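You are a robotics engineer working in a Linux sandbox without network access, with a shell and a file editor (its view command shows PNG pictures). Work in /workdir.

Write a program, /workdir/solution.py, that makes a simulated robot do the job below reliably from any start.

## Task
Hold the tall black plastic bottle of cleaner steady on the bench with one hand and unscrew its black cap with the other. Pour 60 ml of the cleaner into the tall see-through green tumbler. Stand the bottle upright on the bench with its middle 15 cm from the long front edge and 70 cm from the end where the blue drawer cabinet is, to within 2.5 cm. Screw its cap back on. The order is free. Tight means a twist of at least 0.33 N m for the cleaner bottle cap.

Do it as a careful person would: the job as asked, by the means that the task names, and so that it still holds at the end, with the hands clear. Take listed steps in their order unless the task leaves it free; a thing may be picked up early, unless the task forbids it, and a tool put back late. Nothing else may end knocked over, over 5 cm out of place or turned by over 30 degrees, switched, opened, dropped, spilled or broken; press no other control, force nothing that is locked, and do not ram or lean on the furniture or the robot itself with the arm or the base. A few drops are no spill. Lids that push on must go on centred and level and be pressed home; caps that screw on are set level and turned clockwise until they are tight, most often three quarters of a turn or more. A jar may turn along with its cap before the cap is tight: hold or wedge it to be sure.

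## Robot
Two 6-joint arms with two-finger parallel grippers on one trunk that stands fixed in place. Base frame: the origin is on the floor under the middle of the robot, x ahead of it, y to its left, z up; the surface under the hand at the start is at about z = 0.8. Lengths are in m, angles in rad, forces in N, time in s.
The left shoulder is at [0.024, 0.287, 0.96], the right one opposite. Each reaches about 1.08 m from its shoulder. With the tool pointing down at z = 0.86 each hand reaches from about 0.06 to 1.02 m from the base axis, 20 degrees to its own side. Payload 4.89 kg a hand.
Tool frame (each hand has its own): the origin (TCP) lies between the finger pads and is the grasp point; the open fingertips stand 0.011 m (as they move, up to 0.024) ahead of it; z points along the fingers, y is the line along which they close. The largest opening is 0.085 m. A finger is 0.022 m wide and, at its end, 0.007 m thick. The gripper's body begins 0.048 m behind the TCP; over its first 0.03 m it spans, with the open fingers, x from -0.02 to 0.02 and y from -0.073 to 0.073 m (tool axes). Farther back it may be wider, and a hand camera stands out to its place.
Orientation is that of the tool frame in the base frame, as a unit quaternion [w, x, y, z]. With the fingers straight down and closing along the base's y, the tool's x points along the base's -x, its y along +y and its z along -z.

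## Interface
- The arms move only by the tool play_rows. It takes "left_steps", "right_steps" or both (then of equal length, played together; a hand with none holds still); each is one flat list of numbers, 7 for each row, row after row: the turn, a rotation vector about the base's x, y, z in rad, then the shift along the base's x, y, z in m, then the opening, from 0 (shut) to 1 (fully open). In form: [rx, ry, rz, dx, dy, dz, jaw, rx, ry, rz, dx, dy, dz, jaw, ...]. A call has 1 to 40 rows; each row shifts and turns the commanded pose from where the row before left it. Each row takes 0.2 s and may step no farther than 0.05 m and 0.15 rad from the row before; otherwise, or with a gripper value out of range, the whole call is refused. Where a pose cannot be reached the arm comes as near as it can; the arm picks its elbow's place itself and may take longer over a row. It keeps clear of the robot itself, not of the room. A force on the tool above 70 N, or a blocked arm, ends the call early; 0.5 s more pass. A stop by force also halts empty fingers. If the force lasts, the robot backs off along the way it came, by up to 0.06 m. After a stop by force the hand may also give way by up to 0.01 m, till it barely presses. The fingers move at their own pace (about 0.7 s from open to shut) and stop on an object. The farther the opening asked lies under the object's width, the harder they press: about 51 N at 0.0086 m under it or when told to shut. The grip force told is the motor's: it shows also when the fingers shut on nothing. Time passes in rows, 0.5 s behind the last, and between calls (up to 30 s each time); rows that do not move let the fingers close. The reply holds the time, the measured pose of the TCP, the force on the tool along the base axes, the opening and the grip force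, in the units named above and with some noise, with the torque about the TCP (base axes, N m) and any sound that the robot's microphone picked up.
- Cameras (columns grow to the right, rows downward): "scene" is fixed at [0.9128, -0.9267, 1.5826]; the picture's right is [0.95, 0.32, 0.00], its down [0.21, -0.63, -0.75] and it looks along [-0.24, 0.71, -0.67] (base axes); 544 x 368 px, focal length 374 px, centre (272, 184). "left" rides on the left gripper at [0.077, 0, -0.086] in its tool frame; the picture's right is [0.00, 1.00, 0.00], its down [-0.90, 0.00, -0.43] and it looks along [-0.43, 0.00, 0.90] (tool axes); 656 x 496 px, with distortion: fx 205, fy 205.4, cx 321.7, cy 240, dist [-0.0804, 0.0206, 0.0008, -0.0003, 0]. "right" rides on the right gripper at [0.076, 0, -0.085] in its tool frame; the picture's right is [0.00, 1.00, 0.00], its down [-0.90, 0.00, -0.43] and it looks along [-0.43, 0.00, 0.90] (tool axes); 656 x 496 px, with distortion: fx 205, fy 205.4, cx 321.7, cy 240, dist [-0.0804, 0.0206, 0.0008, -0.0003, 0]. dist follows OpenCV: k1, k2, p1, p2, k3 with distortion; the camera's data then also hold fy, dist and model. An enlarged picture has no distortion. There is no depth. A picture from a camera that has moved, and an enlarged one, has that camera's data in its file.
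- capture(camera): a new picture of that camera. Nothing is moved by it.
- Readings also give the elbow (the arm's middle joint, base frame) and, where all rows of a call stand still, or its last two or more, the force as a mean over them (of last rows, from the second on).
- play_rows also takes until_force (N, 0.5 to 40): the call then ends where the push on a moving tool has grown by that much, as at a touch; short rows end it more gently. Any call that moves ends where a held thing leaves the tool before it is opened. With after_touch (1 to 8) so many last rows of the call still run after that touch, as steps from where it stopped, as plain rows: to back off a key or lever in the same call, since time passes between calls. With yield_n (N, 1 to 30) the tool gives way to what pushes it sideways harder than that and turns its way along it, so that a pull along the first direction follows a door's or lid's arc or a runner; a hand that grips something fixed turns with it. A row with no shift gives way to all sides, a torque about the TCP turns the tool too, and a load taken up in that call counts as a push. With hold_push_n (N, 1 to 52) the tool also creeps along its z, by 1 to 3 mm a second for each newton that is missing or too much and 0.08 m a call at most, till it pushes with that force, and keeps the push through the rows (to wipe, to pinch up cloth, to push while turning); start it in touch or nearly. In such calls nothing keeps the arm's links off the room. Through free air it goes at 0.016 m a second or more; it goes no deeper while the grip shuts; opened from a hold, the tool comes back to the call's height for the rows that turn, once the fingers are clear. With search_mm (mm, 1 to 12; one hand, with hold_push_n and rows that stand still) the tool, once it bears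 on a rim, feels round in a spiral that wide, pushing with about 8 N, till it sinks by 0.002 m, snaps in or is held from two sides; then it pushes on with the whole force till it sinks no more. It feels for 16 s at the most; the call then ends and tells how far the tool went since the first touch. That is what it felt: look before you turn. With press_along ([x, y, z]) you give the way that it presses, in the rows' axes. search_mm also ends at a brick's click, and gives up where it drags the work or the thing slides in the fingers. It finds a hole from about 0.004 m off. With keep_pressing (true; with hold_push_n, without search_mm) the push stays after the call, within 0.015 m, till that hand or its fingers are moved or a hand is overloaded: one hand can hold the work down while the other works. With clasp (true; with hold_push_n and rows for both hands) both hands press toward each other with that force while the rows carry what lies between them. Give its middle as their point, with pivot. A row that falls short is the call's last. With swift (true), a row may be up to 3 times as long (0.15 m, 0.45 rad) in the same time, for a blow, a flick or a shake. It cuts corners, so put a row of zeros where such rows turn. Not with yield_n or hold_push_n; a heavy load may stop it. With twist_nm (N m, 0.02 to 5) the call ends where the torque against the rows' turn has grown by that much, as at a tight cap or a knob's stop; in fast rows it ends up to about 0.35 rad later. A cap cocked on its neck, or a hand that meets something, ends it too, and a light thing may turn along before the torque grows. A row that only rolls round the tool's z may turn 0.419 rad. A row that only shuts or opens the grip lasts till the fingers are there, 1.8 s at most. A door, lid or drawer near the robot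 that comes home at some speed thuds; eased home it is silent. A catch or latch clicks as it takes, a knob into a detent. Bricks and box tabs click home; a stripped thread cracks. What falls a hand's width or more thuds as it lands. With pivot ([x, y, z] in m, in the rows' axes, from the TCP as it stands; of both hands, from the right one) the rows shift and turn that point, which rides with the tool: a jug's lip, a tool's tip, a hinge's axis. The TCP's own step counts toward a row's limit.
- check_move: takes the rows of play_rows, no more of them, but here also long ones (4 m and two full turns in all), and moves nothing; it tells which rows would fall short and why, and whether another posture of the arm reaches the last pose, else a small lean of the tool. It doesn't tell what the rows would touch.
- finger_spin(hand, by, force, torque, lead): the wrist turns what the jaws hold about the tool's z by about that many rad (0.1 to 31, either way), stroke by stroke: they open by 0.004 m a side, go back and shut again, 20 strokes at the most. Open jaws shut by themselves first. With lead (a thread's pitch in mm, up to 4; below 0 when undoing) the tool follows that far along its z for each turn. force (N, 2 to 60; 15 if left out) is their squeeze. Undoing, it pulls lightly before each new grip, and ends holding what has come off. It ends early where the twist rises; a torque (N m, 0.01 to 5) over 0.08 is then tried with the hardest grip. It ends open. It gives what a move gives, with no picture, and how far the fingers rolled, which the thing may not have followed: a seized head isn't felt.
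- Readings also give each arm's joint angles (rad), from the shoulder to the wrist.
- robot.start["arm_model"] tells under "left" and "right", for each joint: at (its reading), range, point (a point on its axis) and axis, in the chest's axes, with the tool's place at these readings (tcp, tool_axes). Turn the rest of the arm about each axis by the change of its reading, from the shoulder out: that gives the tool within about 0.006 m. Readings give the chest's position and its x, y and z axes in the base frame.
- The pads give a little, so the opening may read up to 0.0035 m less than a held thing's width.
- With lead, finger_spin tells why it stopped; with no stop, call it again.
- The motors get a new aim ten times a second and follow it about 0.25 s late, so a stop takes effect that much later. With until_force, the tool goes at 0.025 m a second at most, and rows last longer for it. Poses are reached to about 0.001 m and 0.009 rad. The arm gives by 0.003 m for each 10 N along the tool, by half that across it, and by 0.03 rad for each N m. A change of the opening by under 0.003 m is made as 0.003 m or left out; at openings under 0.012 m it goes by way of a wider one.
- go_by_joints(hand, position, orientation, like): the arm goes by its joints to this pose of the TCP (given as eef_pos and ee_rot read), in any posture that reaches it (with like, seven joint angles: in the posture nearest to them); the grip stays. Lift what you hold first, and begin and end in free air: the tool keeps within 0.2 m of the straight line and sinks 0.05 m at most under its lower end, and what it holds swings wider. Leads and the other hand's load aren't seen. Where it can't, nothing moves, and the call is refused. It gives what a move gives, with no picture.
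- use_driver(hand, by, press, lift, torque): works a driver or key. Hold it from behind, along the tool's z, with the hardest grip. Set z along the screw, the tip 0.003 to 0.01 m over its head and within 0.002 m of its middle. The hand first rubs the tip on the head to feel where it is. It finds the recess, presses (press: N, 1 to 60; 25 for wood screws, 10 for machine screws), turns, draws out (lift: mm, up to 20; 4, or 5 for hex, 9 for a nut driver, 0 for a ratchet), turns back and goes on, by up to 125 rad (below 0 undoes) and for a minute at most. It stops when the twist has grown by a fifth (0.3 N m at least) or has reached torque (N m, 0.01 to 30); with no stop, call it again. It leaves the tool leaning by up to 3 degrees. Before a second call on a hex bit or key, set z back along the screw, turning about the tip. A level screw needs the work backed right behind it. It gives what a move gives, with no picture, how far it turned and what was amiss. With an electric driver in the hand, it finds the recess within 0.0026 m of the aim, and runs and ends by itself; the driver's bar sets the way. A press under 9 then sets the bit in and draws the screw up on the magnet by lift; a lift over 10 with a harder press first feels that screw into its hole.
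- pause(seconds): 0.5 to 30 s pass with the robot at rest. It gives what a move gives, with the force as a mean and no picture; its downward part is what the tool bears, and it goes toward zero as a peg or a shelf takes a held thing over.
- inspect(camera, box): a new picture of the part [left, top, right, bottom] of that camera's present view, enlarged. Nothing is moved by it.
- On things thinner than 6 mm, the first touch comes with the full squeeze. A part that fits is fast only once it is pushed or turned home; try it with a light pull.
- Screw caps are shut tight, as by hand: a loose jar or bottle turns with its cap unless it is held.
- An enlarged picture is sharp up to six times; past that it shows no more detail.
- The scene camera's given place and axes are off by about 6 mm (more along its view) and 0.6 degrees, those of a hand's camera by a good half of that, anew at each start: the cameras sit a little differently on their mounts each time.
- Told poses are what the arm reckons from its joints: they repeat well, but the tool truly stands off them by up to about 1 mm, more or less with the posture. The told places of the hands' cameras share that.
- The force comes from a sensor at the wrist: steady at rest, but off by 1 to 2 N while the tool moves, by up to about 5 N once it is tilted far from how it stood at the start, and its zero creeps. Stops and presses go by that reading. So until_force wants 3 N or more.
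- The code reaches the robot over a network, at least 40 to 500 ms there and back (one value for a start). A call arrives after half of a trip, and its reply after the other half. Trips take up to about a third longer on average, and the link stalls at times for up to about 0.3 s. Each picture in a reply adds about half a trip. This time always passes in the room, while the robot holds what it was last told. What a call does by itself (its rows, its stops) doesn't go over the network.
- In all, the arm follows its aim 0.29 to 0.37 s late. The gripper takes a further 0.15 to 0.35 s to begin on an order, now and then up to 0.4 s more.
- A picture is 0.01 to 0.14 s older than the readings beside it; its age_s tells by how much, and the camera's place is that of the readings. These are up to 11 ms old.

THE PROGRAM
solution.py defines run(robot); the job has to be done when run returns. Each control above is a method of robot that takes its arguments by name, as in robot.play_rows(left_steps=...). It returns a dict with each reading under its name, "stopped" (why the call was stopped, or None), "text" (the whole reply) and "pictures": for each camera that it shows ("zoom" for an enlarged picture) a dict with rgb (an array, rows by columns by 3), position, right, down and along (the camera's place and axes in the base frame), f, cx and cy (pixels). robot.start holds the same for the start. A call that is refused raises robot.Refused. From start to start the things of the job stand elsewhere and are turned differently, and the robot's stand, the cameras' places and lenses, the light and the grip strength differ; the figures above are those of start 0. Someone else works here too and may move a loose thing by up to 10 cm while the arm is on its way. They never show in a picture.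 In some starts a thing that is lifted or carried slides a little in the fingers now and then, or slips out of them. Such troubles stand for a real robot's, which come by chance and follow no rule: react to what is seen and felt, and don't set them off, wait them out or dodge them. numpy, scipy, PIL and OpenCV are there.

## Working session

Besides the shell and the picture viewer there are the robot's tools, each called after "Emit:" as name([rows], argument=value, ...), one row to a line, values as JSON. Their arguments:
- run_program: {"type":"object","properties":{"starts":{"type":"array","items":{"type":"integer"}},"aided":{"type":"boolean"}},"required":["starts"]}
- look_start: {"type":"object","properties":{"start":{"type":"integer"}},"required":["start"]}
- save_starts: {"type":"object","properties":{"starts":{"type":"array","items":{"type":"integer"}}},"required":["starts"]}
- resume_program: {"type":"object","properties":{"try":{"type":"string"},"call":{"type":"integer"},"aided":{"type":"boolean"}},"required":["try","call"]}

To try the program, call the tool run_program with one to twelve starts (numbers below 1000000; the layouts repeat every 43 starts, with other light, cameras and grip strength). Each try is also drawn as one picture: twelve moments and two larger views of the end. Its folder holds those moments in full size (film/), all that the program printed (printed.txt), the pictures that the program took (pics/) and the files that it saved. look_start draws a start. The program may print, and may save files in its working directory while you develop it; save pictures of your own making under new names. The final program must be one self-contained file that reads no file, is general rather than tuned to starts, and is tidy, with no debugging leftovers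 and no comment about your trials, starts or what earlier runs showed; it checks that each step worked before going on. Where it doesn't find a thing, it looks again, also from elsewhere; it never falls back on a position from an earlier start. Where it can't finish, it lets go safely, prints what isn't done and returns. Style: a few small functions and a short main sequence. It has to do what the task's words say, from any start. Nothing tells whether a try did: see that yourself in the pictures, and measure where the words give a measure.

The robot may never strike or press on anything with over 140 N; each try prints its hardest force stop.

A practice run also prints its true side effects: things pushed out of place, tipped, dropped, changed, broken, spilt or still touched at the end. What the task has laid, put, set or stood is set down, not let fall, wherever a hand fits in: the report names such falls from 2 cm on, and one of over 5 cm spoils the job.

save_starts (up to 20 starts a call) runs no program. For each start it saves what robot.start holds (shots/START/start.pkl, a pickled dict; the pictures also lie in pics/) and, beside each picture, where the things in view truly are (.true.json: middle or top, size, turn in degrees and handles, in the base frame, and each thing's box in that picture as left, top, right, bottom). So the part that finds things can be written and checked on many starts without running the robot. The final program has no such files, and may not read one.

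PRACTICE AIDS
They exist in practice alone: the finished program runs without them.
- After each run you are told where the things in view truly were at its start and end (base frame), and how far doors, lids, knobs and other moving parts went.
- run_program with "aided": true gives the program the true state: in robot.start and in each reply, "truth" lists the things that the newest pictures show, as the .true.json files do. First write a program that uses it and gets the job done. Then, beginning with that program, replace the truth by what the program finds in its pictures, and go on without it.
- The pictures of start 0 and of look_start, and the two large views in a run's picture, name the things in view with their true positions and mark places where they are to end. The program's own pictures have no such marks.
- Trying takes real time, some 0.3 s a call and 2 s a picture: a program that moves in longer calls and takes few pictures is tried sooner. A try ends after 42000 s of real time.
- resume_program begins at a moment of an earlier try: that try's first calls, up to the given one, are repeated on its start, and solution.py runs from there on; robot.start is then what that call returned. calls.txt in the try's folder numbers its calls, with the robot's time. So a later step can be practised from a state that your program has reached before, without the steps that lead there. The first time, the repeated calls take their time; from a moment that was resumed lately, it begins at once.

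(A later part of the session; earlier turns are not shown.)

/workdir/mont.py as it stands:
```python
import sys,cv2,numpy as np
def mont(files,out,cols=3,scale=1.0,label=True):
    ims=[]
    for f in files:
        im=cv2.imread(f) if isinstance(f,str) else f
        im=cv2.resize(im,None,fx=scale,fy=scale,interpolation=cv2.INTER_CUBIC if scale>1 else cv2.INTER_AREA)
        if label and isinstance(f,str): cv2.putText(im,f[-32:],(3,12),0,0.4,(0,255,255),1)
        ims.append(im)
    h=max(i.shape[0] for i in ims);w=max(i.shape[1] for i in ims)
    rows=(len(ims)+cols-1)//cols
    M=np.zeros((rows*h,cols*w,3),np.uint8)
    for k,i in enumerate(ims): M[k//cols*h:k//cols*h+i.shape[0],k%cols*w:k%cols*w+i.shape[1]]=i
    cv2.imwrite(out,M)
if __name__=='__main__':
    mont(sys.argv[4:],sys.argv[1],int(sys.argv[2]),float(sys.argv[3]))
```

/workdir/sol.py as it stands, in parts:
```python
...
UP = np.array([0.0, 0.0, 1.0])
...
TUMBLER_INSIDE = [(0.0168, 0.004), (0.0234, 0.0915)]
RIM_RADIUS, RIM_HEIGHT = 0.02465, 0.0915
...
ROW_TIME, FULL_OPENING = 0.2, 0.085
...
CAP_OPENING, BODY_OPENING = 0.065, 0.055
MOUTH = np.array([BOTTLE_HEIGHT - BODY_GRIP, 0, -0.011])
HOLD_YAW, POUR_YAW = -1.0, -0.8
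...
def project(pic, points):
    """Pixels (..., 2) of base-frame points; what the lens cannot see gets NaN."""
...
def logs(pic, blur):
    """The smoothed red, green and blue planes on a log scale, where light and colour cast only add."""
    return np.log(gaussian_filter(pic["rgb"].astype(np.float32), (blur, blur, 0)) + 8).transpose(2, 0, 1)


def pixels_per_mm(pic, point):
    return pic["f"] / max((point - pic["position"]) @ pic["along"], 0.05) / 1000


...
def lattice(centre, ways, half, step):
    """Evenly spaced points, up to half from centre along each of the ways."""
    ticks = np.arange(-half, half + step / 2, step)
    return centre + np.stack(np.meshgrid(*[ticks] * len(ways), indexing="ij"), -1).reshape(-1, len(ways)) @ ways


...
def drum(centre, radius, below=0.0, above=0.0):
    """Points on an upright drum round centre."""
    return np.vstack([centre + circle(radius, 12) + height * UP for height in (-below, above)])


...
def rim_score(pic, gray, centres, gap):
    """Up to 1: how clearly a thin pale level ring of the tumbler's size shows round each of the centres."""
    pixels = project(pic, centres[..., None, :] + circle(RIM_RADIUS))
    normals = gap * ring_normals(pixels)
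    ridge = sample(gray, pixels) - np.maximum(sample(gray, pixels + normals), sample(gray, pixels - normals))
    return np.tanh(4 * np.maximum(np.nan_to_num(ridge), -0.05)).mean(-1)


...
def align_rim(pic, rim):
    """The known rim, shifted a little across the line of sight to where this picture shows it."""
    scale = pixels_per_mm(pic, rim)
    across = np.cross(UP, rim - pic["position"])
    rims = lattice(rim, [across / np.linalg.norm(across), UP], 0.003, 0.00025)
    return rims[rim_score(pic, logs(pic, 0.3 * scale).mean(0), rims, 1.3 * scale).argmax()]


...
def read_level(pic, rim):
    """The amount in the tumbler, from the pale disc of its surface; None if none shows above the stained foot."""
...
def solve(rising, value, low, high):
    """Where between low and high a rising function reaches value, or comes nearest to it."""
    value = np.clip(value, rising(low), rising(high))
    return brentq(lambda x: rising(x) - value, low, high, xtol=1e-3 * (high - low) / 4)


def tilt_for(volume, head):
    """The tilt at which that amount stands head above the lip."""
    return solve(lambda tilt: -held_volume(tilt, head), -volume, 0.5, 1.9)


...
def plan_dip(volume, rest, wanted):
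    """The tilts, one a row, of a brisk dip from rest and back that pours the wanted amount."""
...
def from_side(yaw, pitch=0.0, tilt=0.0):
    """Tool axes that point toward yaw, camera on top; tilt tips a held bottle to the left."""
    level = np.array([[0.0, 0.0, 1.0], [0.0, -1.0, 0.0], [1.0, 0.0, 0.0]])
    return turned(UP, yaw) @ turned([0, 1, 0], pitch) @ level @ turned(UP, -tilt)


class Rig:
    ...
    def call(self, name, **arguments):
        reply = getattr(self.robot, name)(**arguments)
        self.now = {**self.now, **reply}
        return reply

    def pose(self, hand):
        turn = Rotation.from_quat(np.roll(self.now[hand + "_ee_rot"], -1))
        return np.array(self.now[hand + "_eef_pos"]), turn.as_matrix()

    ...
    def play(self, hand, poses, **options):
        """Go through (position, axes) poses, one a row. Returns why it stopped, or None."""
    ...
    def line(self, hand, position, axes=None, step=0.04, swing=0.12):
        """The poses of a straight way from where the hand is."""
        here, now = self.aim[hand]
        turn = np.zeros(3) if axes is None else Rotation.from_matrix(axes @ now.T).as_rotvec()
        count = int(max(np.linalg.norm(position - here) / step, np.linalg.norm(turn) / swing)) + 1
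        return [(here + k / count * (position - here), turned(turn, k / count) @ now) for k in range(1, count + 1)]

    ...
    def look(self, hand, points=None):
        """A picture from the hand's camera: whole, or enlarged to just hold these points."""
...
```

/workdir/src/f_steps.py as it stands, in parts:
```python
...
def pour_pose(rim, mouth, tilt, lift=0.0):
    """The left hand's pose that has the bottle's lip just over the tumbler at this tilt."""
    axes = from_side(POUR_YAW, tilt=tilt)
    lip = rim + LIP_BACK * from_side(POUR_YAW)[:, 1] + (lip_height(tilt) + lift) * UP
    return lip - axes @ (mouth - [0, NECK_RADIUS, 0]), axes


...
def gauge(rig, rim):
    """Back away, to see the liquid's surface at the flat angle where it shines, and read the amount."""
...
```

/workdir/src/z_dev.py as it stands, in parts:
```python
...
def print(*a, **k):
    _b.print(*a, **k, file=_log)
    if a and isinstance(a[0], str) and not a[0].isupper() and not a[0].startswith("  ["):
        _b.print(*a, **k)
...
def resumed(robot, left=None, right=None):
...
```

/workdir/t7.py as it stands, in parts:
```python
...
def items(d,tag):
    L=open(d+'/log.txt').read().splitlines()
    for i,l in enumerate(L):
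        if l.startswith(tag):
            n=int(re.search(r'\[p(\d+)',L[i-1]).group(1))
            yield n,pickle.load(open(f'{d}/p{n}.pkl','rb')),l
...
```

```bash
cd /workdir; cat > cup.py <<'E'
import sys,glob,json,cv2,numpy as np
from sol import project
from mont import mont
def load(f):
    j=json.load(open(f)); p={k:(np.array(v) if isinstance(v,list) else v) for k,v in j.items()}
    p['rgb']=cv2.imread(f[:-4]+'png')[:,:,::-1]; return p
if __name__=='__main__':
    d=sys.argv[1]; c=np.array([float(sys.argv[2]),float(sys.argv[3]),0.815])
    ims=[]
    for f in sorted(glob.glob(d+'/pics/*.json')):
        if 'true' in f or 'scene' in f: continue
        p=load(f)
        X,Y=np.meshgrid(np.arange(0.09,-0.09,-0.0008),np.arange(0.09,-0.09,-0.0008),indexing='ij')
        P=c+np.stack([X,Y,0*X],-1)
        uv=project(p,P); u0=project(p,c); h,w=p['rgb'].shape[:2]
        if not(np.isfinite(u0).all() and 0<u0[0]<w and 0<u0[1]<h): continue
        uv=np.nan_to_num(uv,nan=-9).astype(np.float32)
        im=cv2.remap(np.ascontiguousarray(p['rgb'][:,:,::-1]),uv[...,0],uv[...,1],cv2.INTER_CUBIC)
        cv2.drawMarker(im,(112,112),(255,0,255),0,8)
        cv2.putText(im,f.split('/')[-1][:-5],(3,14),0,0.5,(0,255,255),1)
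        ims.append(im)
    mont(ims,'v/cup.png',5,1.0)
E
python3 cup.py runs/037_start140 0.717 -0.051
```

```text
(no output)
```

View /workdir/v/cup.png

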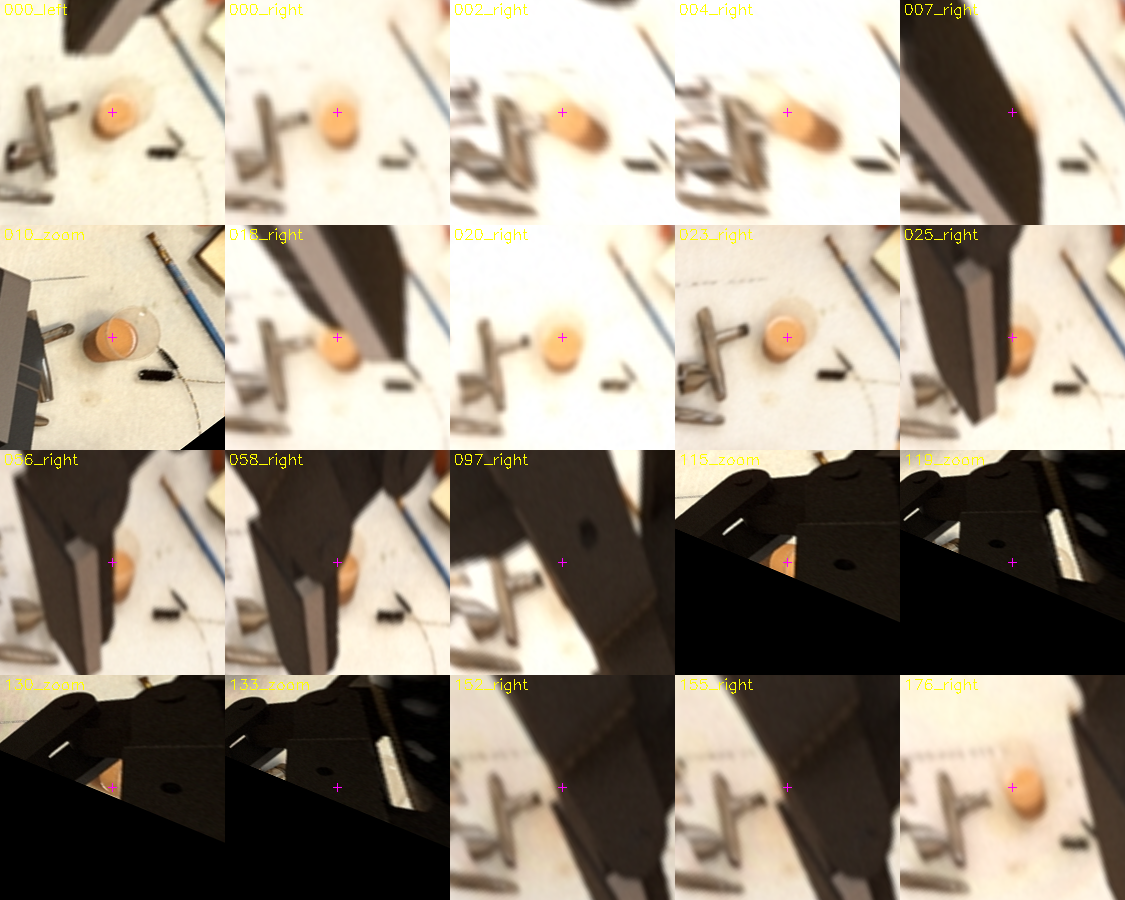

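```bash
cd /workdir; cp solution.py final_037.py; cat exp.sh; cat > x10.py <<'E'
def cup(robot, tag):
    for cam in ("scene", "right"):
        r = robot.capture(camera=cam)
        t = {x["name"]: x for x in r.get("truth", [])}
        if "small plastic cup" in t:
            c = t["small plastic cup"]
            _b.print(tag, r["time_s"], cam, c["centre"], {k: v for k, v in c.items() if k in ("turn", "yaw", "tilt", "turned")})
            return
    _b.print(tag, "cup not in view")

def run(robot):
    r = robot.capture(camera="scene")
    _b.print([x for x in r["truth"] if x["name"] == "small plastic cup"])
    for k in range(4):
        cup(robot, "rest")
        robot.pause(seconds=10)
E
sh exp.sh x10.py
```

```text
cd /workdir; cat src/[a-f]_*.py > sol.py; cat sol.py src/z_dev.py $1 > solution.py; python3 -c "import solution"; rm -f log.txt
```

Emit:
resume_program(try="037_start140", call=100, aided=true)

```text
start 140: the program crashed; ended at 169 s after 2 calls; force stops 0; side effects: cleaner bottle tipped; cleaner bottle is still touched; cleaner bottle/cap is still touched; picture: runs/038_start140/film.png
truly, at the start (base frame, m): cleaner bottle middle [0.499, -0.01, 0.882], turned -166.0 degrees; rinse tumbler middle [0.847, 0.119, 0.846], turned -90.0 degrees; front bench strip top [0.43, -0.05, 0.8], turned -90.0 degrees; cleaner bottle cap middle [0.499, -0.01, 0.962], turned -166.0 degrees; air valve middle [0.686, 0.069, 0.806], turned 51.0 degrees; needle case middle [0.734, 0.145, 0.808], turned 69.0 degrees; airbrush handle middle [0.657, 0.024, 0.806], turned -6.0 degrees; green paint jar cap middle [0.847, 0.186, 0.872], turned -15.0 degrees
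truly, at the end (base frame, m): cleaner bottle middle [0.783, 0.058, 0.915], turned 170.0 degrees; rinse tumbler middle [0.847, 0.119, 0.846], turned -90.0 degrees; front bench strip top [0.43, -0.05, 0.8], turned -90.0 degrees; cleaner bottle cap middle [0.432, -0.327, 0.991], turned -166.0 degrees; green mixing cup middle [0.851, 0.074, 0.815], turned -90.0 degrees; needle guide middle [0.729, 0.061, 0.803], turned -174.0 degrees; airbrush body middle [0.706, 0.003, 0.808], turned 101.0 degrees; air valve middle [0.686, 0.069, 0.806], turned 51.0 degrees; paper towel middle [0.725, -0.031, 0.803], its own corners [[0.6, 0.106, 0.8], [0.597, -0.148, 0.8], [0.849, -0.177, 0.8], [0.844, 0.09, 0.833]], 100% lying open; small plastic cup middle [0.717, -0.052, 0.816], turned -90.0 degrees; needle case middle [0.734, 0.145, 0.808], turned 69.0 degrees; putty jar cap middle [0.913, 0.085, 0.832], turned -90.0 degrees; stir stick middle [0.872, -0.017, 0.801], turned -88.0 degrees; teal paint bottle cap middle [0.889, 0.161, 0.897], turned -90.0 degrees; green paint jar cap middle [0.847, 0.186, 0.872], turned -15.0 degrees; putty jar middle [0.913, 0.085, 0.817], turned -90.0 degrees
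truly, parts that move: turntable plate turns from 0 (shut) to 360 (open) degrees: 0 at the start, 0 to 0 on the way, 0 at the end; spray trigger slides from 0 (shut) to 3 (open) mm: -0 at the start, -0 to -0 on the way, -0 at the end; regulator knob turns from 0 (shut) to 280 (open) degrees: 0 at the start, 0 to 0 on the way, 0 at the end; compressor power key slides from 0 (shut) to 2 (open) mm: -0 at the start, -0 to -0 on the way, -0 at the end; drain lever turns from 0 (shut) to 90 (open) degrees: -0 at the start, -0 to -0 on the way, -0 at the end; pliers handle turns from 0 (shut) to 28 (open) degrees: -0 at the start, -0 to -0 on the way, -0 at the end
[{'name': 'small plastic cup', 'centre': [0.717, -0.052, 0.816], 'size': [0.039, 0.039, 0.032], 'yaw': -90.0, 'tilt': 1, 'foot_top_z': [0.8, 0.832]}]
Traceback (most recent call last):
  File "solution.py", line 1075, in run
    cup(robot, "rest")
    ~~~^^^^^^^^^^^^^^^
  File "solution.py", line 1067, in cup
    _b.print(tag, r["time_s"], cam, c["centre"], {k: v for k, v in c.items() if k in ("turn", "yaw", "tilt", "turned")})
                  ~^^^^^^^^^^
KeyError: 'time_s'
```

```bash
cd /workdir; cat > x10.py <<'E'
def cup(robot, tag):
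    for cam in ("scene", "right"):
        r = robot.capture(camera=cam)
        t = {x["name"]: x for x in r.get("truth", [])}
        if "small plastic cup" in t:
            c = t["small plastic cup"]
            _b.print(tag, cam, c["centre"], c["yaw"], c["tilt"], t.get("rinse tumbler", {}).get("centre"))
            return
    _b.print(tag, "cup not in view")

def run(robot):
    for k in range(4):
        cup(robot, "rest")
        robot.pause(seconds=10)
E
sh exp.sh x10.py
```

```text
(no output)
```

Emit:
resume_program(try="037_start140", call=102, aided=true)

```text
start 140: the program ran to its end; ended at 220 s after 8 calls; force stops 0; side effects: cleaner bottle tipped; cleaner bottle is still touched; cleaner bottle/cap is still touched; picture: runs/039_start140/film.png
truly, at the start (base frame, m): cleaner bottle middle [0.499, -0.01, 0.882], turned -166.0 degrees; rinse tumbler middle [0.847, 0.119, 0.846], turned -90.0 degrees; front bench strip top [0.43, -0.05, 0.8], turned -90.0 degrees; cleaner bottle cap middle [0.499, -0.01, 0.962], turned -166.0 degrees; air valve middle [0.686, 0.069, 0.806], turned 51.0 degrees; needle case middle [0.734, 0.145, 0.808], turned 69.0 degrees; airbrush handle middle [0.657, 0.024, 0.806], turned -6.0 degrees; green paint jar cap middle [0.847, 0.186, 0.872], turned -15.0 degrees
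truly, at the end (base frame, m): cleaner bottle middle [0.783, 0.057, 0.914], turned 170.0 degrees; rinse tumbler middle [0.847, 0.119, 0.846], turned -90.0 degrees; front bench strip top [0.43, -0.05, 0.8], turned -90.0 degrees; cleaner bottle cap middle [0.432, -0.327, 0.991], turned -167.0 degrees; cup lid middle [0.859, 0.027, 0.828], turned -90.0 degrees; airbrush needle middle [0.77, 0.019, 0.801], turned 4.0 degrees; airbrush trigger middle [0.758, 0.082, 0.807], turned -90.0 degrees; needle cap middle [0.754, 0.068, 0.803], turned -90.0 degrees; green mixing cup middle [0.851, 0.074, 0.815], turned -90.0 degrees; lidded cup middle [0.858, 0.027, 0.814], turned -90.0 degrees; airbrush body middle [0.706, 0.003, 0.808], turned 101.0 degrees; paper towel middle [0.725, -0.031, 0.802], its own corners [[0.6, 0.106, 0.8], [0.597, -0.148, 0.8], [0.849, -0.177, 0.8], [0.842, 0.09, 0.834]], 100% lying open; needle case middle [0.734, 0.145, 0.808], turned 69.0 degrees; stir stick middle [0.872, -0.017, 0.801], turned -88.0 degrees; putty jar cap middle [0.913, 0.085, 0.832], turned -90.0 degrees; teal paint bottle cap middle [0.889, 0.161, 0.897], turned -90.0 degrees
rest scene [0.727, -0.057, 0.816] -3.0 0 [0.847, 0.119, 0.846]
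rest scene [0.727, -0.057, 0.816] -3.0 0 [0.847, 0.119, 0.846]
rest scene [0.727, -0.058, 0.816] -3.0 0 [0.847, 0.119, 0.846]
rest scene [0.727, -0.058, 0.816] -3.0 0 [0.847, 0.119, 0.846]
```

```bash
cd /workdir; P=runs/037_start140/pics; python3 mont.py v/a.png 3 0.65 $P/116_zoom.png $P/131_zoom.png $P/127_zoom.png $P/120_zoom.png $P/134_zoom.png $P/141_zoom.png
```

```text
(no output)
```

View /workdir/v/a.png

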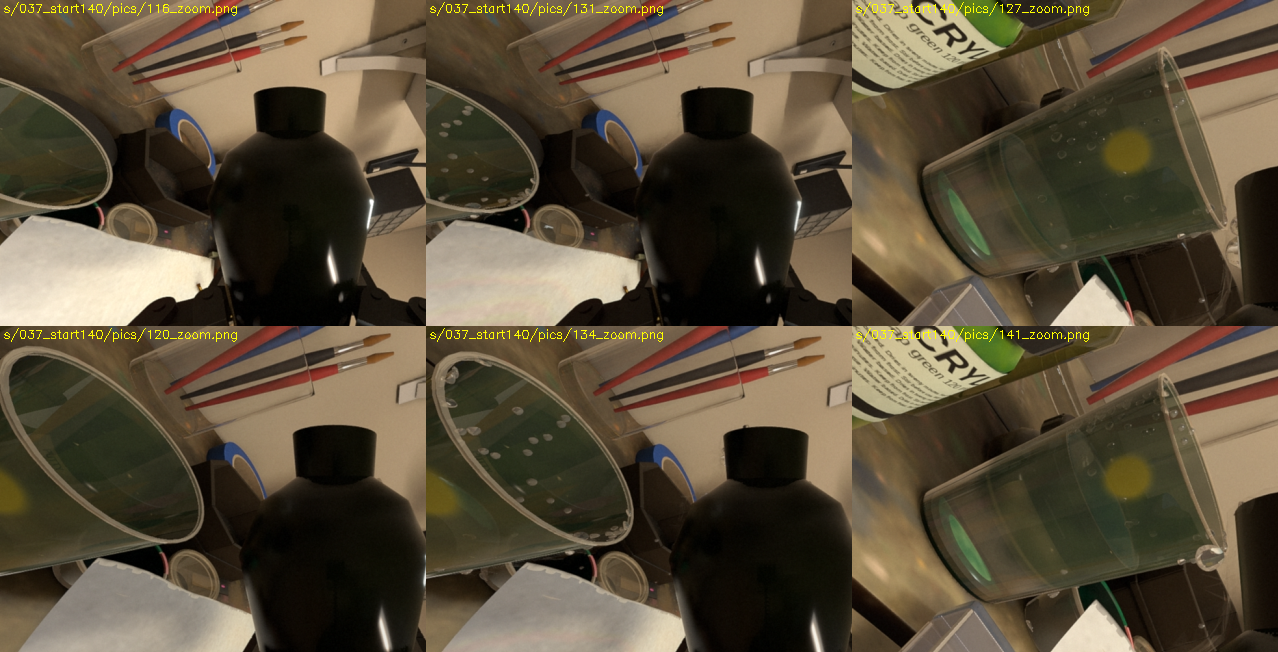

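Emit:
resume_program(try="037_start140", call=100, aided=true)

```text
start 140: the program ran to its end; ended at 212 s after 8 calls; force stops 0; side effects: cleaner bottle tipped; cleaner bottle is still touched; cleaner bottle/cap is still touched; picture: runs/040_start140/film.png
truly, at the start (base frame, m): cleaner bottle middle [0.499, -0.01, 0.882], turned -166.0 degrees; rinse tumbler middle [0.847, 0.119, 0.846], turned -90.0 degrees; front bench strip top [0.43, -0.05, 0.8], turned -90.0 degrees; cleaner bottle cap middle [0.499, -0.01, 0.962], turned -166.0 degrees; air valve middle [0.686, 0.069, 0.806], turned 51.0 degrees; needle case middle [0.734, 0.145, 0.808], turned 69.0 degrees; airbrush handle middle [0.657, 0.024, 0.806], turned -6.0 degrees; green paint jar cap middle [0.847, 0.186, 0.872], turned -15.0 degrees
truly, at the end (base frame, m): cleaner bottle middle [0.783, 0.058, 0.915], turned 170.0 degrees; rinse tumbler middle [0.847, 0.119, 0.846], turned -90.0 degrees; front bench strip top [0.43, -0.05, 0.8], turned -90.0 degrees; cleaner bottle cap middle [0.432, -0.327, 0.991], turned -167.0 degrees; cup lid middle [0.858, 0.026, 0.827], turned -90.0 degrees; airbrush needle middle [0.77, 0.019, 0.801], turned 4.0 degrees; airbrush trigger middle [0.758, 0.082, 0.807], turned -90.0 degrees; needle cap middle [0.754, 0.068, 0.803], turned -90.0 degrees; green mixing cup middle [0.851, 0.074, 0.815], turned -90.0 degrees; lidded cup middle [0.858, 0.026, 0.813], turned -90.0 degrees; airbrush body middle [0.706, 0.003, 0.808], turned 101.0 degrees; paper towel middle [0.725, -0.031, 0.803], its own corners [[0.6, 0.106, 0.8], [0.597, -0.148, 0.8], [0.849, -0.177, 0.8], [0.844, 0.09, 0.833]], 100% lying open; small plastic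 cup middle [0.717, -0.052, 0.816], turned -90.0 degrees; needle case middle [0.734, 0.145, 0.808], turned 69.0 degrees; putty jar cap middle [0.913, 0.085, 0.832], turned -90.0 degrees; stir stick middle [0.872, -0.017, 0.801], turned -88.0 degrees
rest scene [0.717, -0.052, 0.816] -90.0 1 [0.847, 0.119, 0.846]
rest scene [0.717, -0.052, 0.816] -90.0 1 [0.847, 0.119, 0.846]
rest scene [0.717, -0.052, 0.816] -90.0 1 [0.847, 0.119, 0.846]
rest scene [0.717, -0.052, 0.816] -90.0 1 [0.847, 0.119, 0.846]
```

```bash
cd /workdir; cat > x11.py <<'E'
def cup(robot, tag):
    r = robot.capture(camera="scene")
    t = {x["name"]: x for x in r.get("truth", [])}
    c = t.get("small plastic cup")
    _b.print(tag, c and (c["centre"], c["yaw"], c["tilt"]), t.get("paper towel", {}).get("centre"))

FORWARD = 0.0
def run(robot):
    rig = resumed(robot, left=BODY_OPENING / FULL_OPENING, right=0.0)
    here, axes = rig.pose("left")
    rest = float(np.arccos(axes[2, 0]))
    rim = here - pour_pose(np.zeros(3), MOUTH, rest)[0]
    volume = solve(lambda v: -tilt_for(v, 0), -(rest + 0.12), 100, 450)
    _b.print("rest", rest, "rim", rim, "volume", volume)
    rim = rim - FORWARD * from_side(POUR_YAW)[:, 1]
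    rig.play("left", [pour_pose(rim, MOUTH, t) for t in (rest, rest, rest + 0.06, rest + 0.06, rest, rest)])
    rig.call("pause", seconds=3)
    cup(robot, "dry wiggle")
    tilts = plan_dip(volume, rest, 30)
    _b.print(tilts)
    rig.play("left", [pour_pose(rim, MOUTH, tilt) for tilt in tilts[[0, 0, 0, *range(len(tilts))]]])
    for k in range(4):
        rig.look("left", drum(rim, 0.07, 0.06, 0.04))
        cup(robot, f"after {k}")
    rig.call("pause", seconds=3)
    _b.print("level", gauge(rig, rim))
    cup(robot, "end")
E
sh exp.sh x11.py
```

```text
(no output)
```

Emit:
resume_program(try="037_start140", call=100, aided=true)

```text
start 140: the program ran to its end; ended at 192 s after 20 calls; force stops 0; side effects: cleaner bottle tipped; cleaner bottle is still touched; cleaner bottle/cap is still touched; picture: runs/041_start140/film.png
truly, at the start (base frame, m): cleaner bottle middle [0.499, -0.01, 0.882], turned -166.0 degrees; rinse tumbler middle [0.847, 0.119, 0.846], turned -90.0 degrees; front bench strip top [0.43, -0.05, 0.8], turned -90.0 degrees; cleaner bottle cap middle [0.499, -0.01, 0.962], turned -166.0 degrees; air valve middle [0.686, 0.069, 0.806], turned 51.0 degrees; needle case middle [0.734, 0.145, 0.808], turned 69.0 degrees; airbrush handle middle [0.657, 0.024, 0.806], turned -6.0 degrees; green paint jar cap middle [0.847, 0.186, 0.872], turned -15.0 degrees
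truly, at the end (base frame, m): cleaner bottle middle [0.628, 0.145, 0.915], turned 170.0 degrees; rinse tumbler middle [0.847, 0.119, 0.846], turned -90.0 degrees; front bench strip top [0.43, -0.05, 0.8], turned -90.0 degrees; cleaner bottle cap middle [0.432, -0.327, 0.991], turned -167.0 degrees; needle case middle [0.734, 0.145, 0.808], turned 69.0 degrees; spring guide middle [0.706, 0.053, 0.805], turned 9.0 degrees; airbrush trigger middle [0.758, 0.082, 0.807], turned -90.0 degrees; airbrush body middle [0.706, 0.003, 0.808], turned 101.0 degrees; case cap middle [0.801, 0.119, 0.808], turned 69.0 degrees; airbrush needle middle [0.77, 0.019, 0.801], turned 4.0 degrees; paper towel middle [0.725, -0.031, 0.803], its own corners [[0.6, 0.106, 0.8], [0.597, -0.148, 0.8], [0.849, -0.177, 0.8], [0.844, 0.09, 0.833]], 100% lying open; small plastic cup middle [0.717, -0.052, 0.816], turned -90.0 degrees; green paint jar cap middle [0.847, 0.186, 0.872], turned -15.0 degrees; green paint jar middle [0.847, 0.186, 0.837], turned -15.0 degrees; green mixing cup middle [0.851, 0.074, 0.815], turned -90.0 degrees; teal paint bottle cap middle [0.889, 0.161, 0.897], turned -90.0 degrees
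rest 1.3114617675587799 rim [0.8448 0.119  0.8943] volume 254.76066337879487
dry wiggle ([0.717, -0.052, 0.816], -90.0, 1) [0.725, -0.031, 0.803]
[1.3115 1.4145 1.5176 1.5176 1.5176 1.5176 1.5176 1.5176 1.5176 1.5176 1.5176 1.5176 1.5176 1.5176 1.5176 1.5176 1.4145 1.3115]
after 0 ([0.717, -0.052, 0.816], -90.0, 1) [0.725, -0.031, 0.803]
after 1 ([0.717, -0.052, 0.816], -90.0, 1) [0.725, -0.031, 0.803]
after 2 ([0.717, -0.052, 0.816], -90.0, 1) [0.725, -0.031, 0.803]
after 3 ([0.717, -0.052, 0.816], -90.0, 1) [0.725, -0.031, 0.803]
level 27.18299970140622
end ([0.717, -0.052, 0.816], -90.0, 1) [0.725, -0.031, 0.803]
```

```bash
cd /workdir; ls runs/041_start140/pics; P=runs/041_start140/pics; python3 mont.py v/a.png 3 0.65 $(ls $P/*zoom.png)
```

```text
125_left.json
125_left.png
126_right.json
126_right.png
129_scene.json
129_scene.png
131_zoom.json
131_zoom.png
132_scene.json
132_scene.png
133_zoom.json
133_zoom.png
134_scene.json
134_scene.png
135_zoom.json
135_zoom.png
136_scene.json
136_scene.png
137_zoom.json
137_zoom.png
138_scene.json
138_scene.png
143_zoom.json
143_zoom.png
144_scene.json
144_scene.png
```

View /workdir/v/a.png

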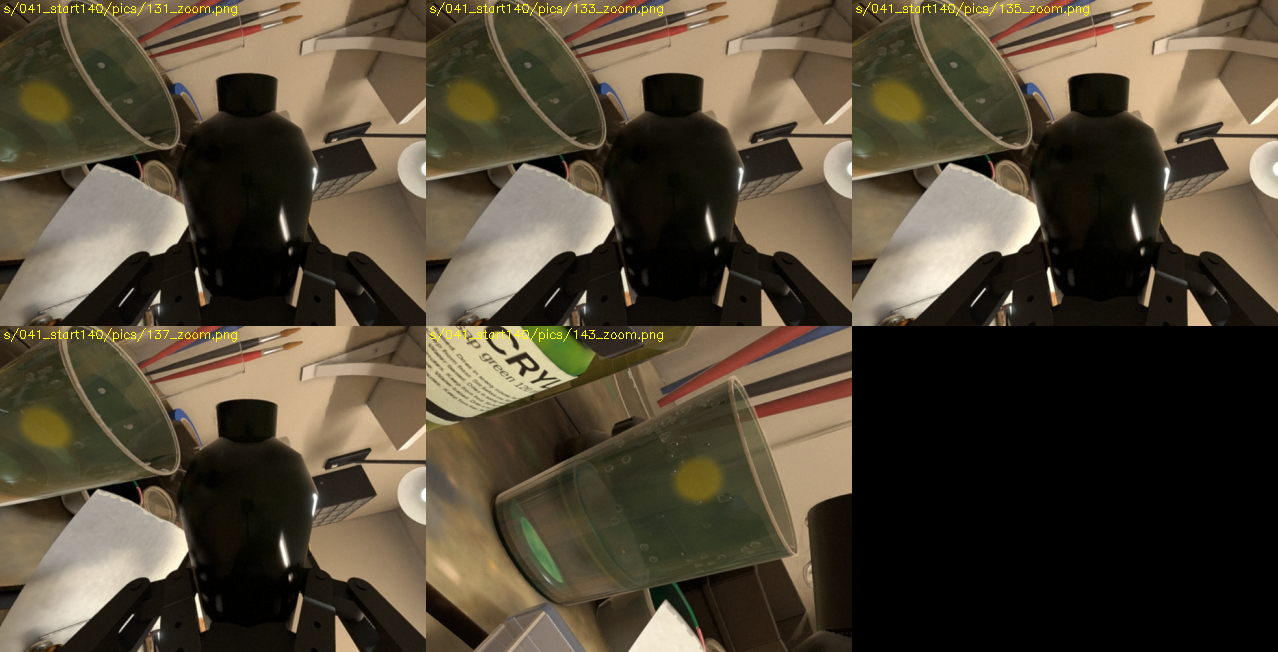

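```bash
cd /workdir; cat > x12.py <<'E'
def cup(robot, tag):
    r = robot.capture(camera="scene")
    t = {x["name"]: x for x in r.get("truth", [])}
    c = t.get("small plastic cup")
    _b.print(tag, c and (c["centre"], c["yaw"], c["tilt"]), t.get("paper towel", {}).get("centre"), t.get("rinse tumbler"))

def run(robot):
    _b.print(robot.start["text"][:900])
    for k in range(6):
        robot.inspect(camera="left", box=[60, 120, 390, 370])
        cup(robot, f"after {k}")
        if k > 1: robot.pause(seconds=0.5)
E
sh exp.sh x12.py
```

```text
(no output)
```

Emit:
resume_program(try="037_start140", call=101, aided=true)

```text
start 140: the program ran to its end; ended at 180 s after 16 calls; force stops 0; side effects: cleaner bottle tipped; cleaner bottle is still touched; cleaner bottle/cap is still touched; picture: runs/042_start140/film.png
truly, at the start (base frame, m): cleaner bottle middle [0.499, -0.01, 0.882], turned -166.0 degrees; rinse tumbler middle [0.847, 0.119, 0.846], turned -90.0 degrees; front bench strip top [0.43, -0.05, 0.8], turned -90.0 degrees; cleaner bottle cap middle [0.499, -0.01, 0.962], turned -166.0 degrees; air valve middle [0.686, 0.069, 0.806], turned 51.0 degrees; needle case middle [0.734, 0.145, 0.808], turned 69.0 degrees; airbrush handle middle [0.657, 0.024, 0.806], turned -6.0 degrees; green paint jar cap middle [0.847, 0.186, 0.872], turned -15.0 degrees
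truly, at the end (base frame, m): cleaner bottle middle [0.783, 0.057, 0.914], turned 170.0 degrees; rinse tumbler middle [0.847, 0.119, 0.846], turned -90.0 degrees; front bench strip top [0.43, -0.05, 0.8], turned -90.0 degrees; cleaner bottle cap middle [0.432, -0.327, 0.991], turned -167.0 degrees; cup lid middle [0.859, 0.027, 0.828], turned -90.0 degrees; airbrush needle middle [0.77, 0.019, 0.801], turned 4.0 degrees; airbrush trigger middle [0.758, 0.082, 0.807], turned -90.0 degrees; needle cap middle [0.754, 0.068, 0.803], turned -90.0 degrees; green mixing cup middle [0.851, 0.074, 0.815], turned -90.0 degrees; lidded cup middle [0.858, 0.027, 0.814], turned -90.0 degrees; airbrush body middle [0.706, 0.003, 0.808], turned 101.0 degrees; paper towel middle [0.725, -0.031, 0.802], its own corners [[0.6, 0.106, 0.8], [0.597, -0.148, 0.8], [0.849, -0.177, 0.8], [0.842, 0.09, 0.834]], 100% lying open; small plastic cup middle [0.727, -0.057, 0.816], turned -3.0 degrees; needle case middle [0.734, 0.145, 0.808], turned 69.0 degrees; stir stick middle [0.872, -0.017, 0.801], turned -88.0 degrees; putty jar cap middle [0.913, 0.085, 0.832], turned -90.0 degrees
time_s: 173.5
left_eef_pos: [0.7846, 0.045, 0.9124]
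left_ee_rot: [0.617, 0.682, 0.18, 0.347]
left_ft_force: [2.0, -1.6, -2.1]
left_torque: [0.0, 0.01, 0.02]
left_width: 0.0624
left_finger_force: 53.2
left_joint angles: [0.119, 0.735, 0.0, 1.573, 0.74, -0.89, 1.318]
left_elbow: [0.342, 0.379, 1.2751]
right_eef_pos: [0.4325, -0.3265, 1.0065]
right_ee_rot: [0.003, -0.281, 0.96, 0.0]
right_ft_force: [0.7, -0.2, 0.6]
right_torque: [0.01, 0.1, 0.03]
right_width: 0.032
right_finger_force: 56.5
right_joint angles: [-0.112, -0.274, 0.0, 2.157, 1.89, 1.569, -0.682]
right_elbow: [-0.053, -0.4, 1.369]
left joints allow a turn about the tool's z of: [4.363, -1.745]
chest position: [0.0002, 0.0001, 0.9599]
chest axes: [[1.0, 0.0, -0.0001], [0.0, 1.0, 0.0], [0.0001, 0.0, 1.0]]
after 0 ([0.727, -0.057, 0.816], -2.0, 0) [0.725, -0.031, 0.802] {'name': 'rinse tumbler', 'centre': [0.847, 0.119, 0.846], 'size': [0.049, 0.049, 0.092], 'yaw': -90.0, 'tilt': 0, 'foot_top_z': [0.8, 0.892]}
after 1 ([0.727, -0.057, 0.816], -5.0, 0) [0.725, -0.031, 0.802] {'name': 'rinse tumbler', 'centre': [0.847, 0.119, 0.846], 'size': [0.049, 0.049, 0.092], 'yaw': -90.0, 'tilt': 0, 'foot_top_z': [0.8, 0.892]}
after 2 ([0.727, -0.057, 0.816], -3.0, 0) [0.725, -0.031, 0.802] {'name': 'rinse tumbler', 'centre': [0.847, 0.119, 0.846], 'size': [0.049, 0.049, 0.092], 'yaw': -90.0, 'tilt': 0, 'foot_top_z': [0.8, 0.892]}
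after 3 ([0.727, -0.057, 0.816], -3.0, 0) [0.725, -0.031, 0.802] {'name': 'rinse tumbler', 'centre': [0.847, 0.119, 0.846], 'size': [0.049, 0.049, 0.092], 'yaw': -90.0, 'tilt': 0, 'foot_top_z': [0.8, 0.892]}
after 4 ([0.727, -0.057, 0.816], -3.0, 0) [0.725, -0.031, 0.802] {'name': 'rinse tumbler', 'centre': [0.847, 0.119, 0.846], 'size': [0.049, 0.049, 0.092], 'yaw': -90.0, 'tilt': 0, 'foot_top_z': [0.8, 0.892]}
after 5 ([0.727, -0.057, 0.816], -3.0, 0) [0.725, -0.031, 0.802] {'name': 'rinse tumbler', 'centre': [0.847, 0.119, 0.846], 'size': [0.049, 0.049, 0.092], 'yaw': -90.0, 'tilt': 0, 'foot_top_z': [0.8, 0.892]}
```

```bash
cd /workdir; P=runs/042_start140/pics; python3 mont.py v/a.png 2 0.95 $(ls $P/*zoom.png | tail -6 | sed -n '1p;2p;3p;6p')
```

```text
(no output)
```

View /workdir/v/a.png

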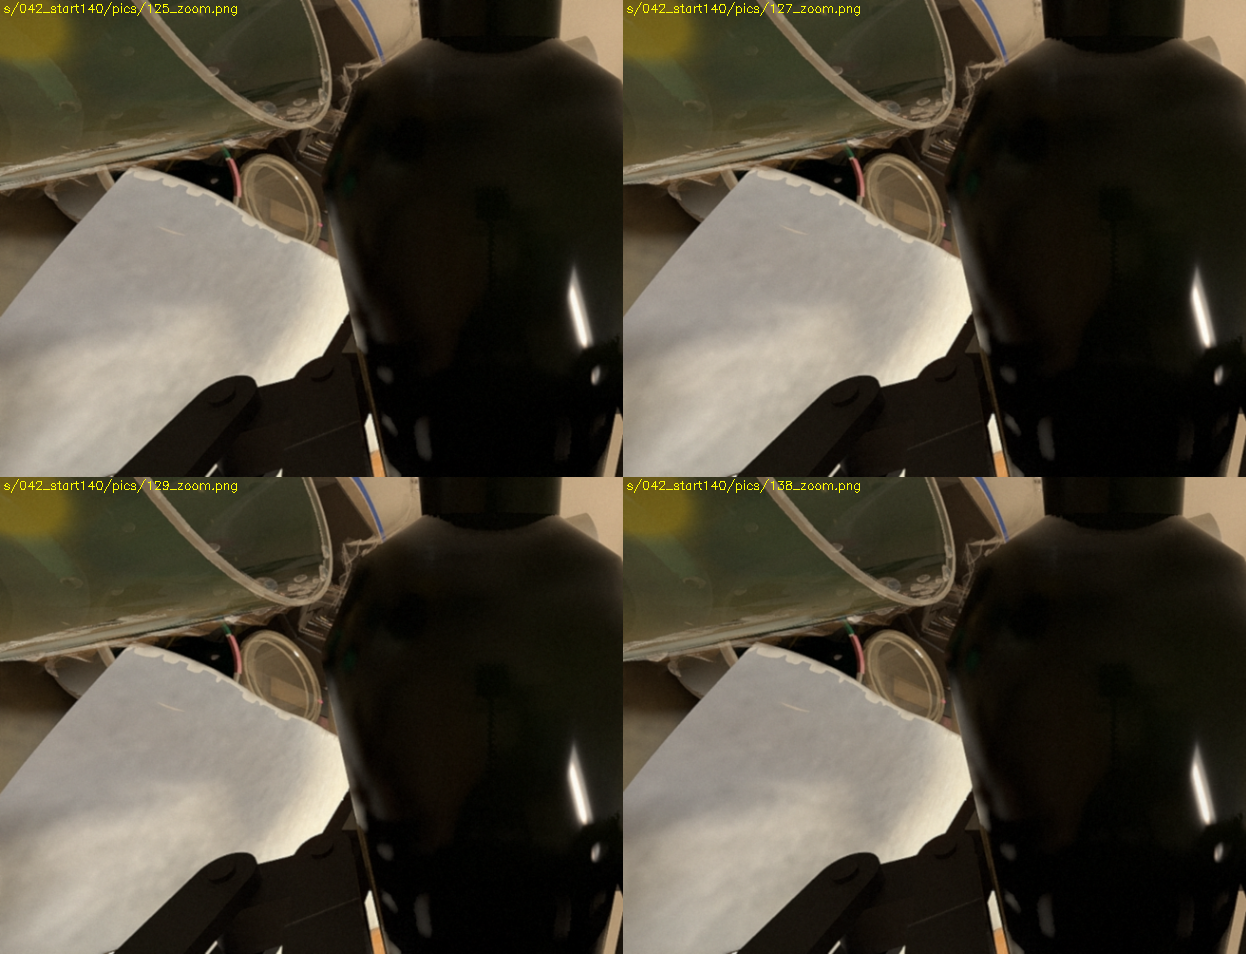

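```bash
cd /workdir; cat > lv2.py <<'E'
"""lv2.py out run:rimx,rimy ... : gauge pictures of final-build runs, rectified, with 50/60/70 ticks"""
import sys,glob,io,contextlib
from sol import *
from cup import load
from mont import mont
ims=[]
for a in sys.argv[2:]:
    d,xy=a.split(':'); rim0=np.array([*map(float,xy.split(',')),0.8915])
    G=[p for p in map(load,sorted(glob.glob(d+'/pics/*zoom.json'))) if abs(p['right'][2])>0.8 and np.linalg.norm(p['position']-rim0)>0.22]
    p=G[-1]
    rim=rim0
    for _ in range(3): rim=align_rim(p,rim)
    with contextlib.redirect_stdout(io.StringIO()): ml=read_level(p,rim)
    dd=rim-p['position'];dd[2]=0;dd/=np.linalg.norm(dd);rr=np.array([dd[1],-dd[0],0])
    res=0.00028
    U,Z=np.meshgrid(np.arange(-0.03,0.036,res),np.arange(0.012,-0.105,-res))
    uv=project(p,rim+U[...,None]*rr+Z[...,None]*UP).astype(np.float32)
    im=cv2.remap(np.ascontiguousarray(p['rgb'][:,:,::-1]),uv[...,0],uv[...,1],cv2.INTER_CUBIC)
    im=(255*(im/255.)**0.7).astype(np.uint8)
    for v in (50,60,70):
        dep=solve(millilitres,v,0.01,0.085); z=dep+TUMBLER_INSIDE[0][1]-RIM_HEIGHT
        y=int((0.012-z)/res)
        for x0 in (0,im.shape[1]-22): cv2.line(im,(x0,y),(x0+22,y),(0,255,255) if v==60 else (0,0,255),1)
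    cv2.putText(im,f"{d.split('start')[-1]}: {ml or 0:.1f} ({len(G)})",(3,410),0,0.6,(255,255,255),2)
    ims.append(im)
mont(ims,sys.argv[1],min(6,len(ims)),1.0)
E
R=runs/037_start; python3 lv2.py v/a.png ${R}129:.947,.118 ${R}132:.947,.118 ${R}133:.947,.068 ${R}134:.897,.069 ${R}135:.997,.019 ${R}136:.847,.168 ${R}137:1.047,.168 ${R}138:.897,.219 ${R}139:.947,.018 ${R}140:.847,.119 ${R}141:.897,.168 ${R}142:.947,.069
```

```text
(no output)
```

View /workdir/v/a.png

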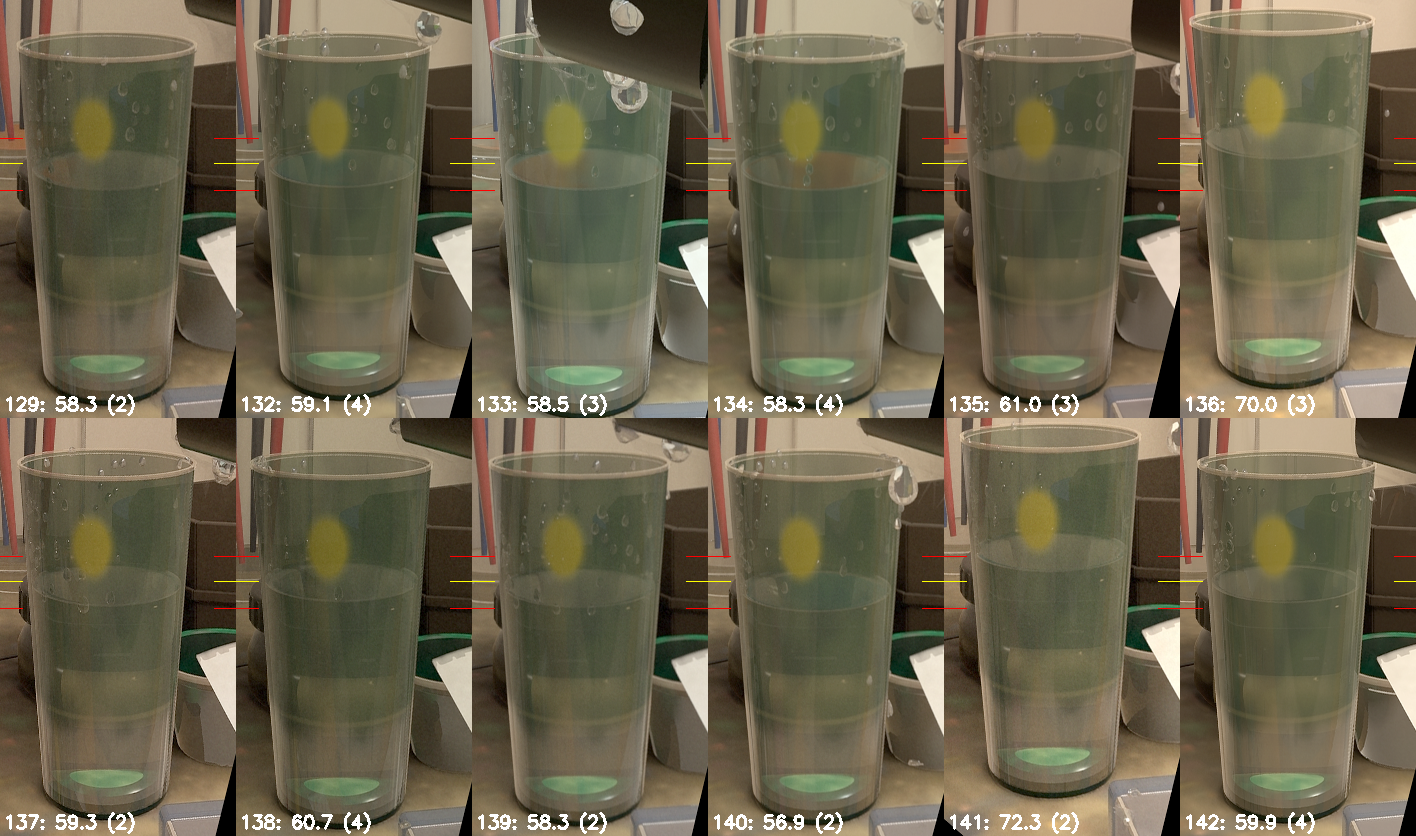

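```bash
cd /workdir; python3 - <<'E'
s=open('lv2.py').read()
s=s.replace("""    for _ in range(3): rim=align_rim(p,rim)
""","""    sc=pixels_per_mm(p,rim); ac=np.cross(UP,rim-p['position'])
    rims=lattice(rim,[ac/np.linalg.norm(ac),UP],0.01,0.00025)
    S=rim_score(p,logs(p,0.3*sc).mean(0),rims,1.3*sc); rim=rims[S.argmax()]; print(d,round(S.max(),2),np.round((rim-rim0)*1000,1))
""")
open('lv2.py','w').write(s)
E
R=runs/037_start; python3 lv2.py v/a.png ${R}129:.947,.118 ${R}132:.947,.118 ${R}133:.947,.068 ${R}134:.897,.069 ${R}135:.997,.019 ${R}136:.847,.168 ${R}137:1.047,.168 ${R}138:.897,.219 ${R}139:.947,.018 ${R}140:.847,.119 ${R}141:.897,.168 ${R}142:.947,.069
```

```text
runs/037_start129 0.35 [0.3 0.4 1.5]
runs/037_start132 0.34 [1.6 2.8 2.5]
runs/037_start133 0.09 [ 3.6  6.3 -2.5]
runs/037_start134 0.32 [0.2 0.4 2.5]
runs/037_start135 0.26 [-2.  -3.4 -3.8]
runs/037_start136 0.29 [1.6 2.8 6.5]
runs/037_start137 0.31 [-0.4 -0.7  1.8]
runs/037_start138 0.34 [-0.9 -1.5  0.2]
runs/037_start139 0.38 [-0.2 -0.4  1.8]
runs/037_start140 0.3 [0. 0. 0.]
runs/037_start141 0.29 [0.5 0.9 5. ]
runs/037_start142 0.29 [-1.7 -3.  -3.2]
```

View /workdir/v/a.png

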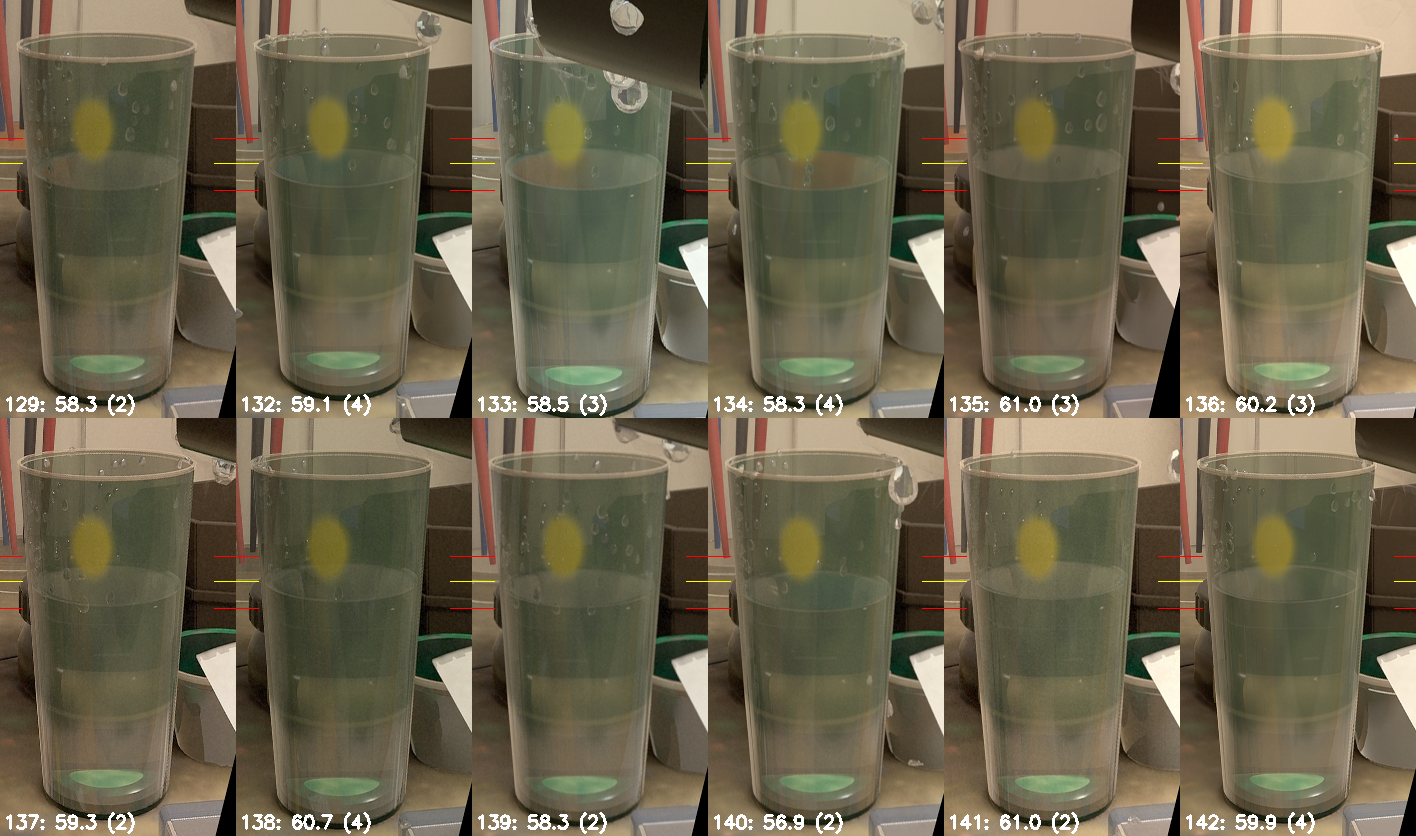

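```bash
cd /workdir; cat > x13.py <<'E'
def run(robot):
    rig = resumed(robot, left=BODY_OPENING / FULL_OPENING, right=0.0)
    here, axes = rig.pose("left")
    rest = float(np.arccos(axes[2, 0]))
    rim = here - pour_pose(np.zeros(3), MOUTH, rest)[0]
    volume = 250
    for head in (0.0045, 0.0062, 0.008):
        tilt = tilt_for(volume - 5, head)
        rig.play("left", [pour_pose(rim, MOUTH, t) for t in np.r_[rest, np.linspace(rest, tilt, 4), tilt, tilt]])
        for k in range(2):
            robot.inspect(camera="left", box=[130, 90, 370, 271])
        rig.play("left", [pour_pose(rim, MOUTH, t) for t in np.linspace(tilt, rest, 4)[1:]])
        robot.inspect(camera="left", box=[130, 90, 370, 271])
        rig.call("pause", seconds=3)
        volume -= {0.0045: 10, 0.0062: 20, 0.008: 30}[head]
E
sh exp.sh x13.py
```

```text
(no output)
```

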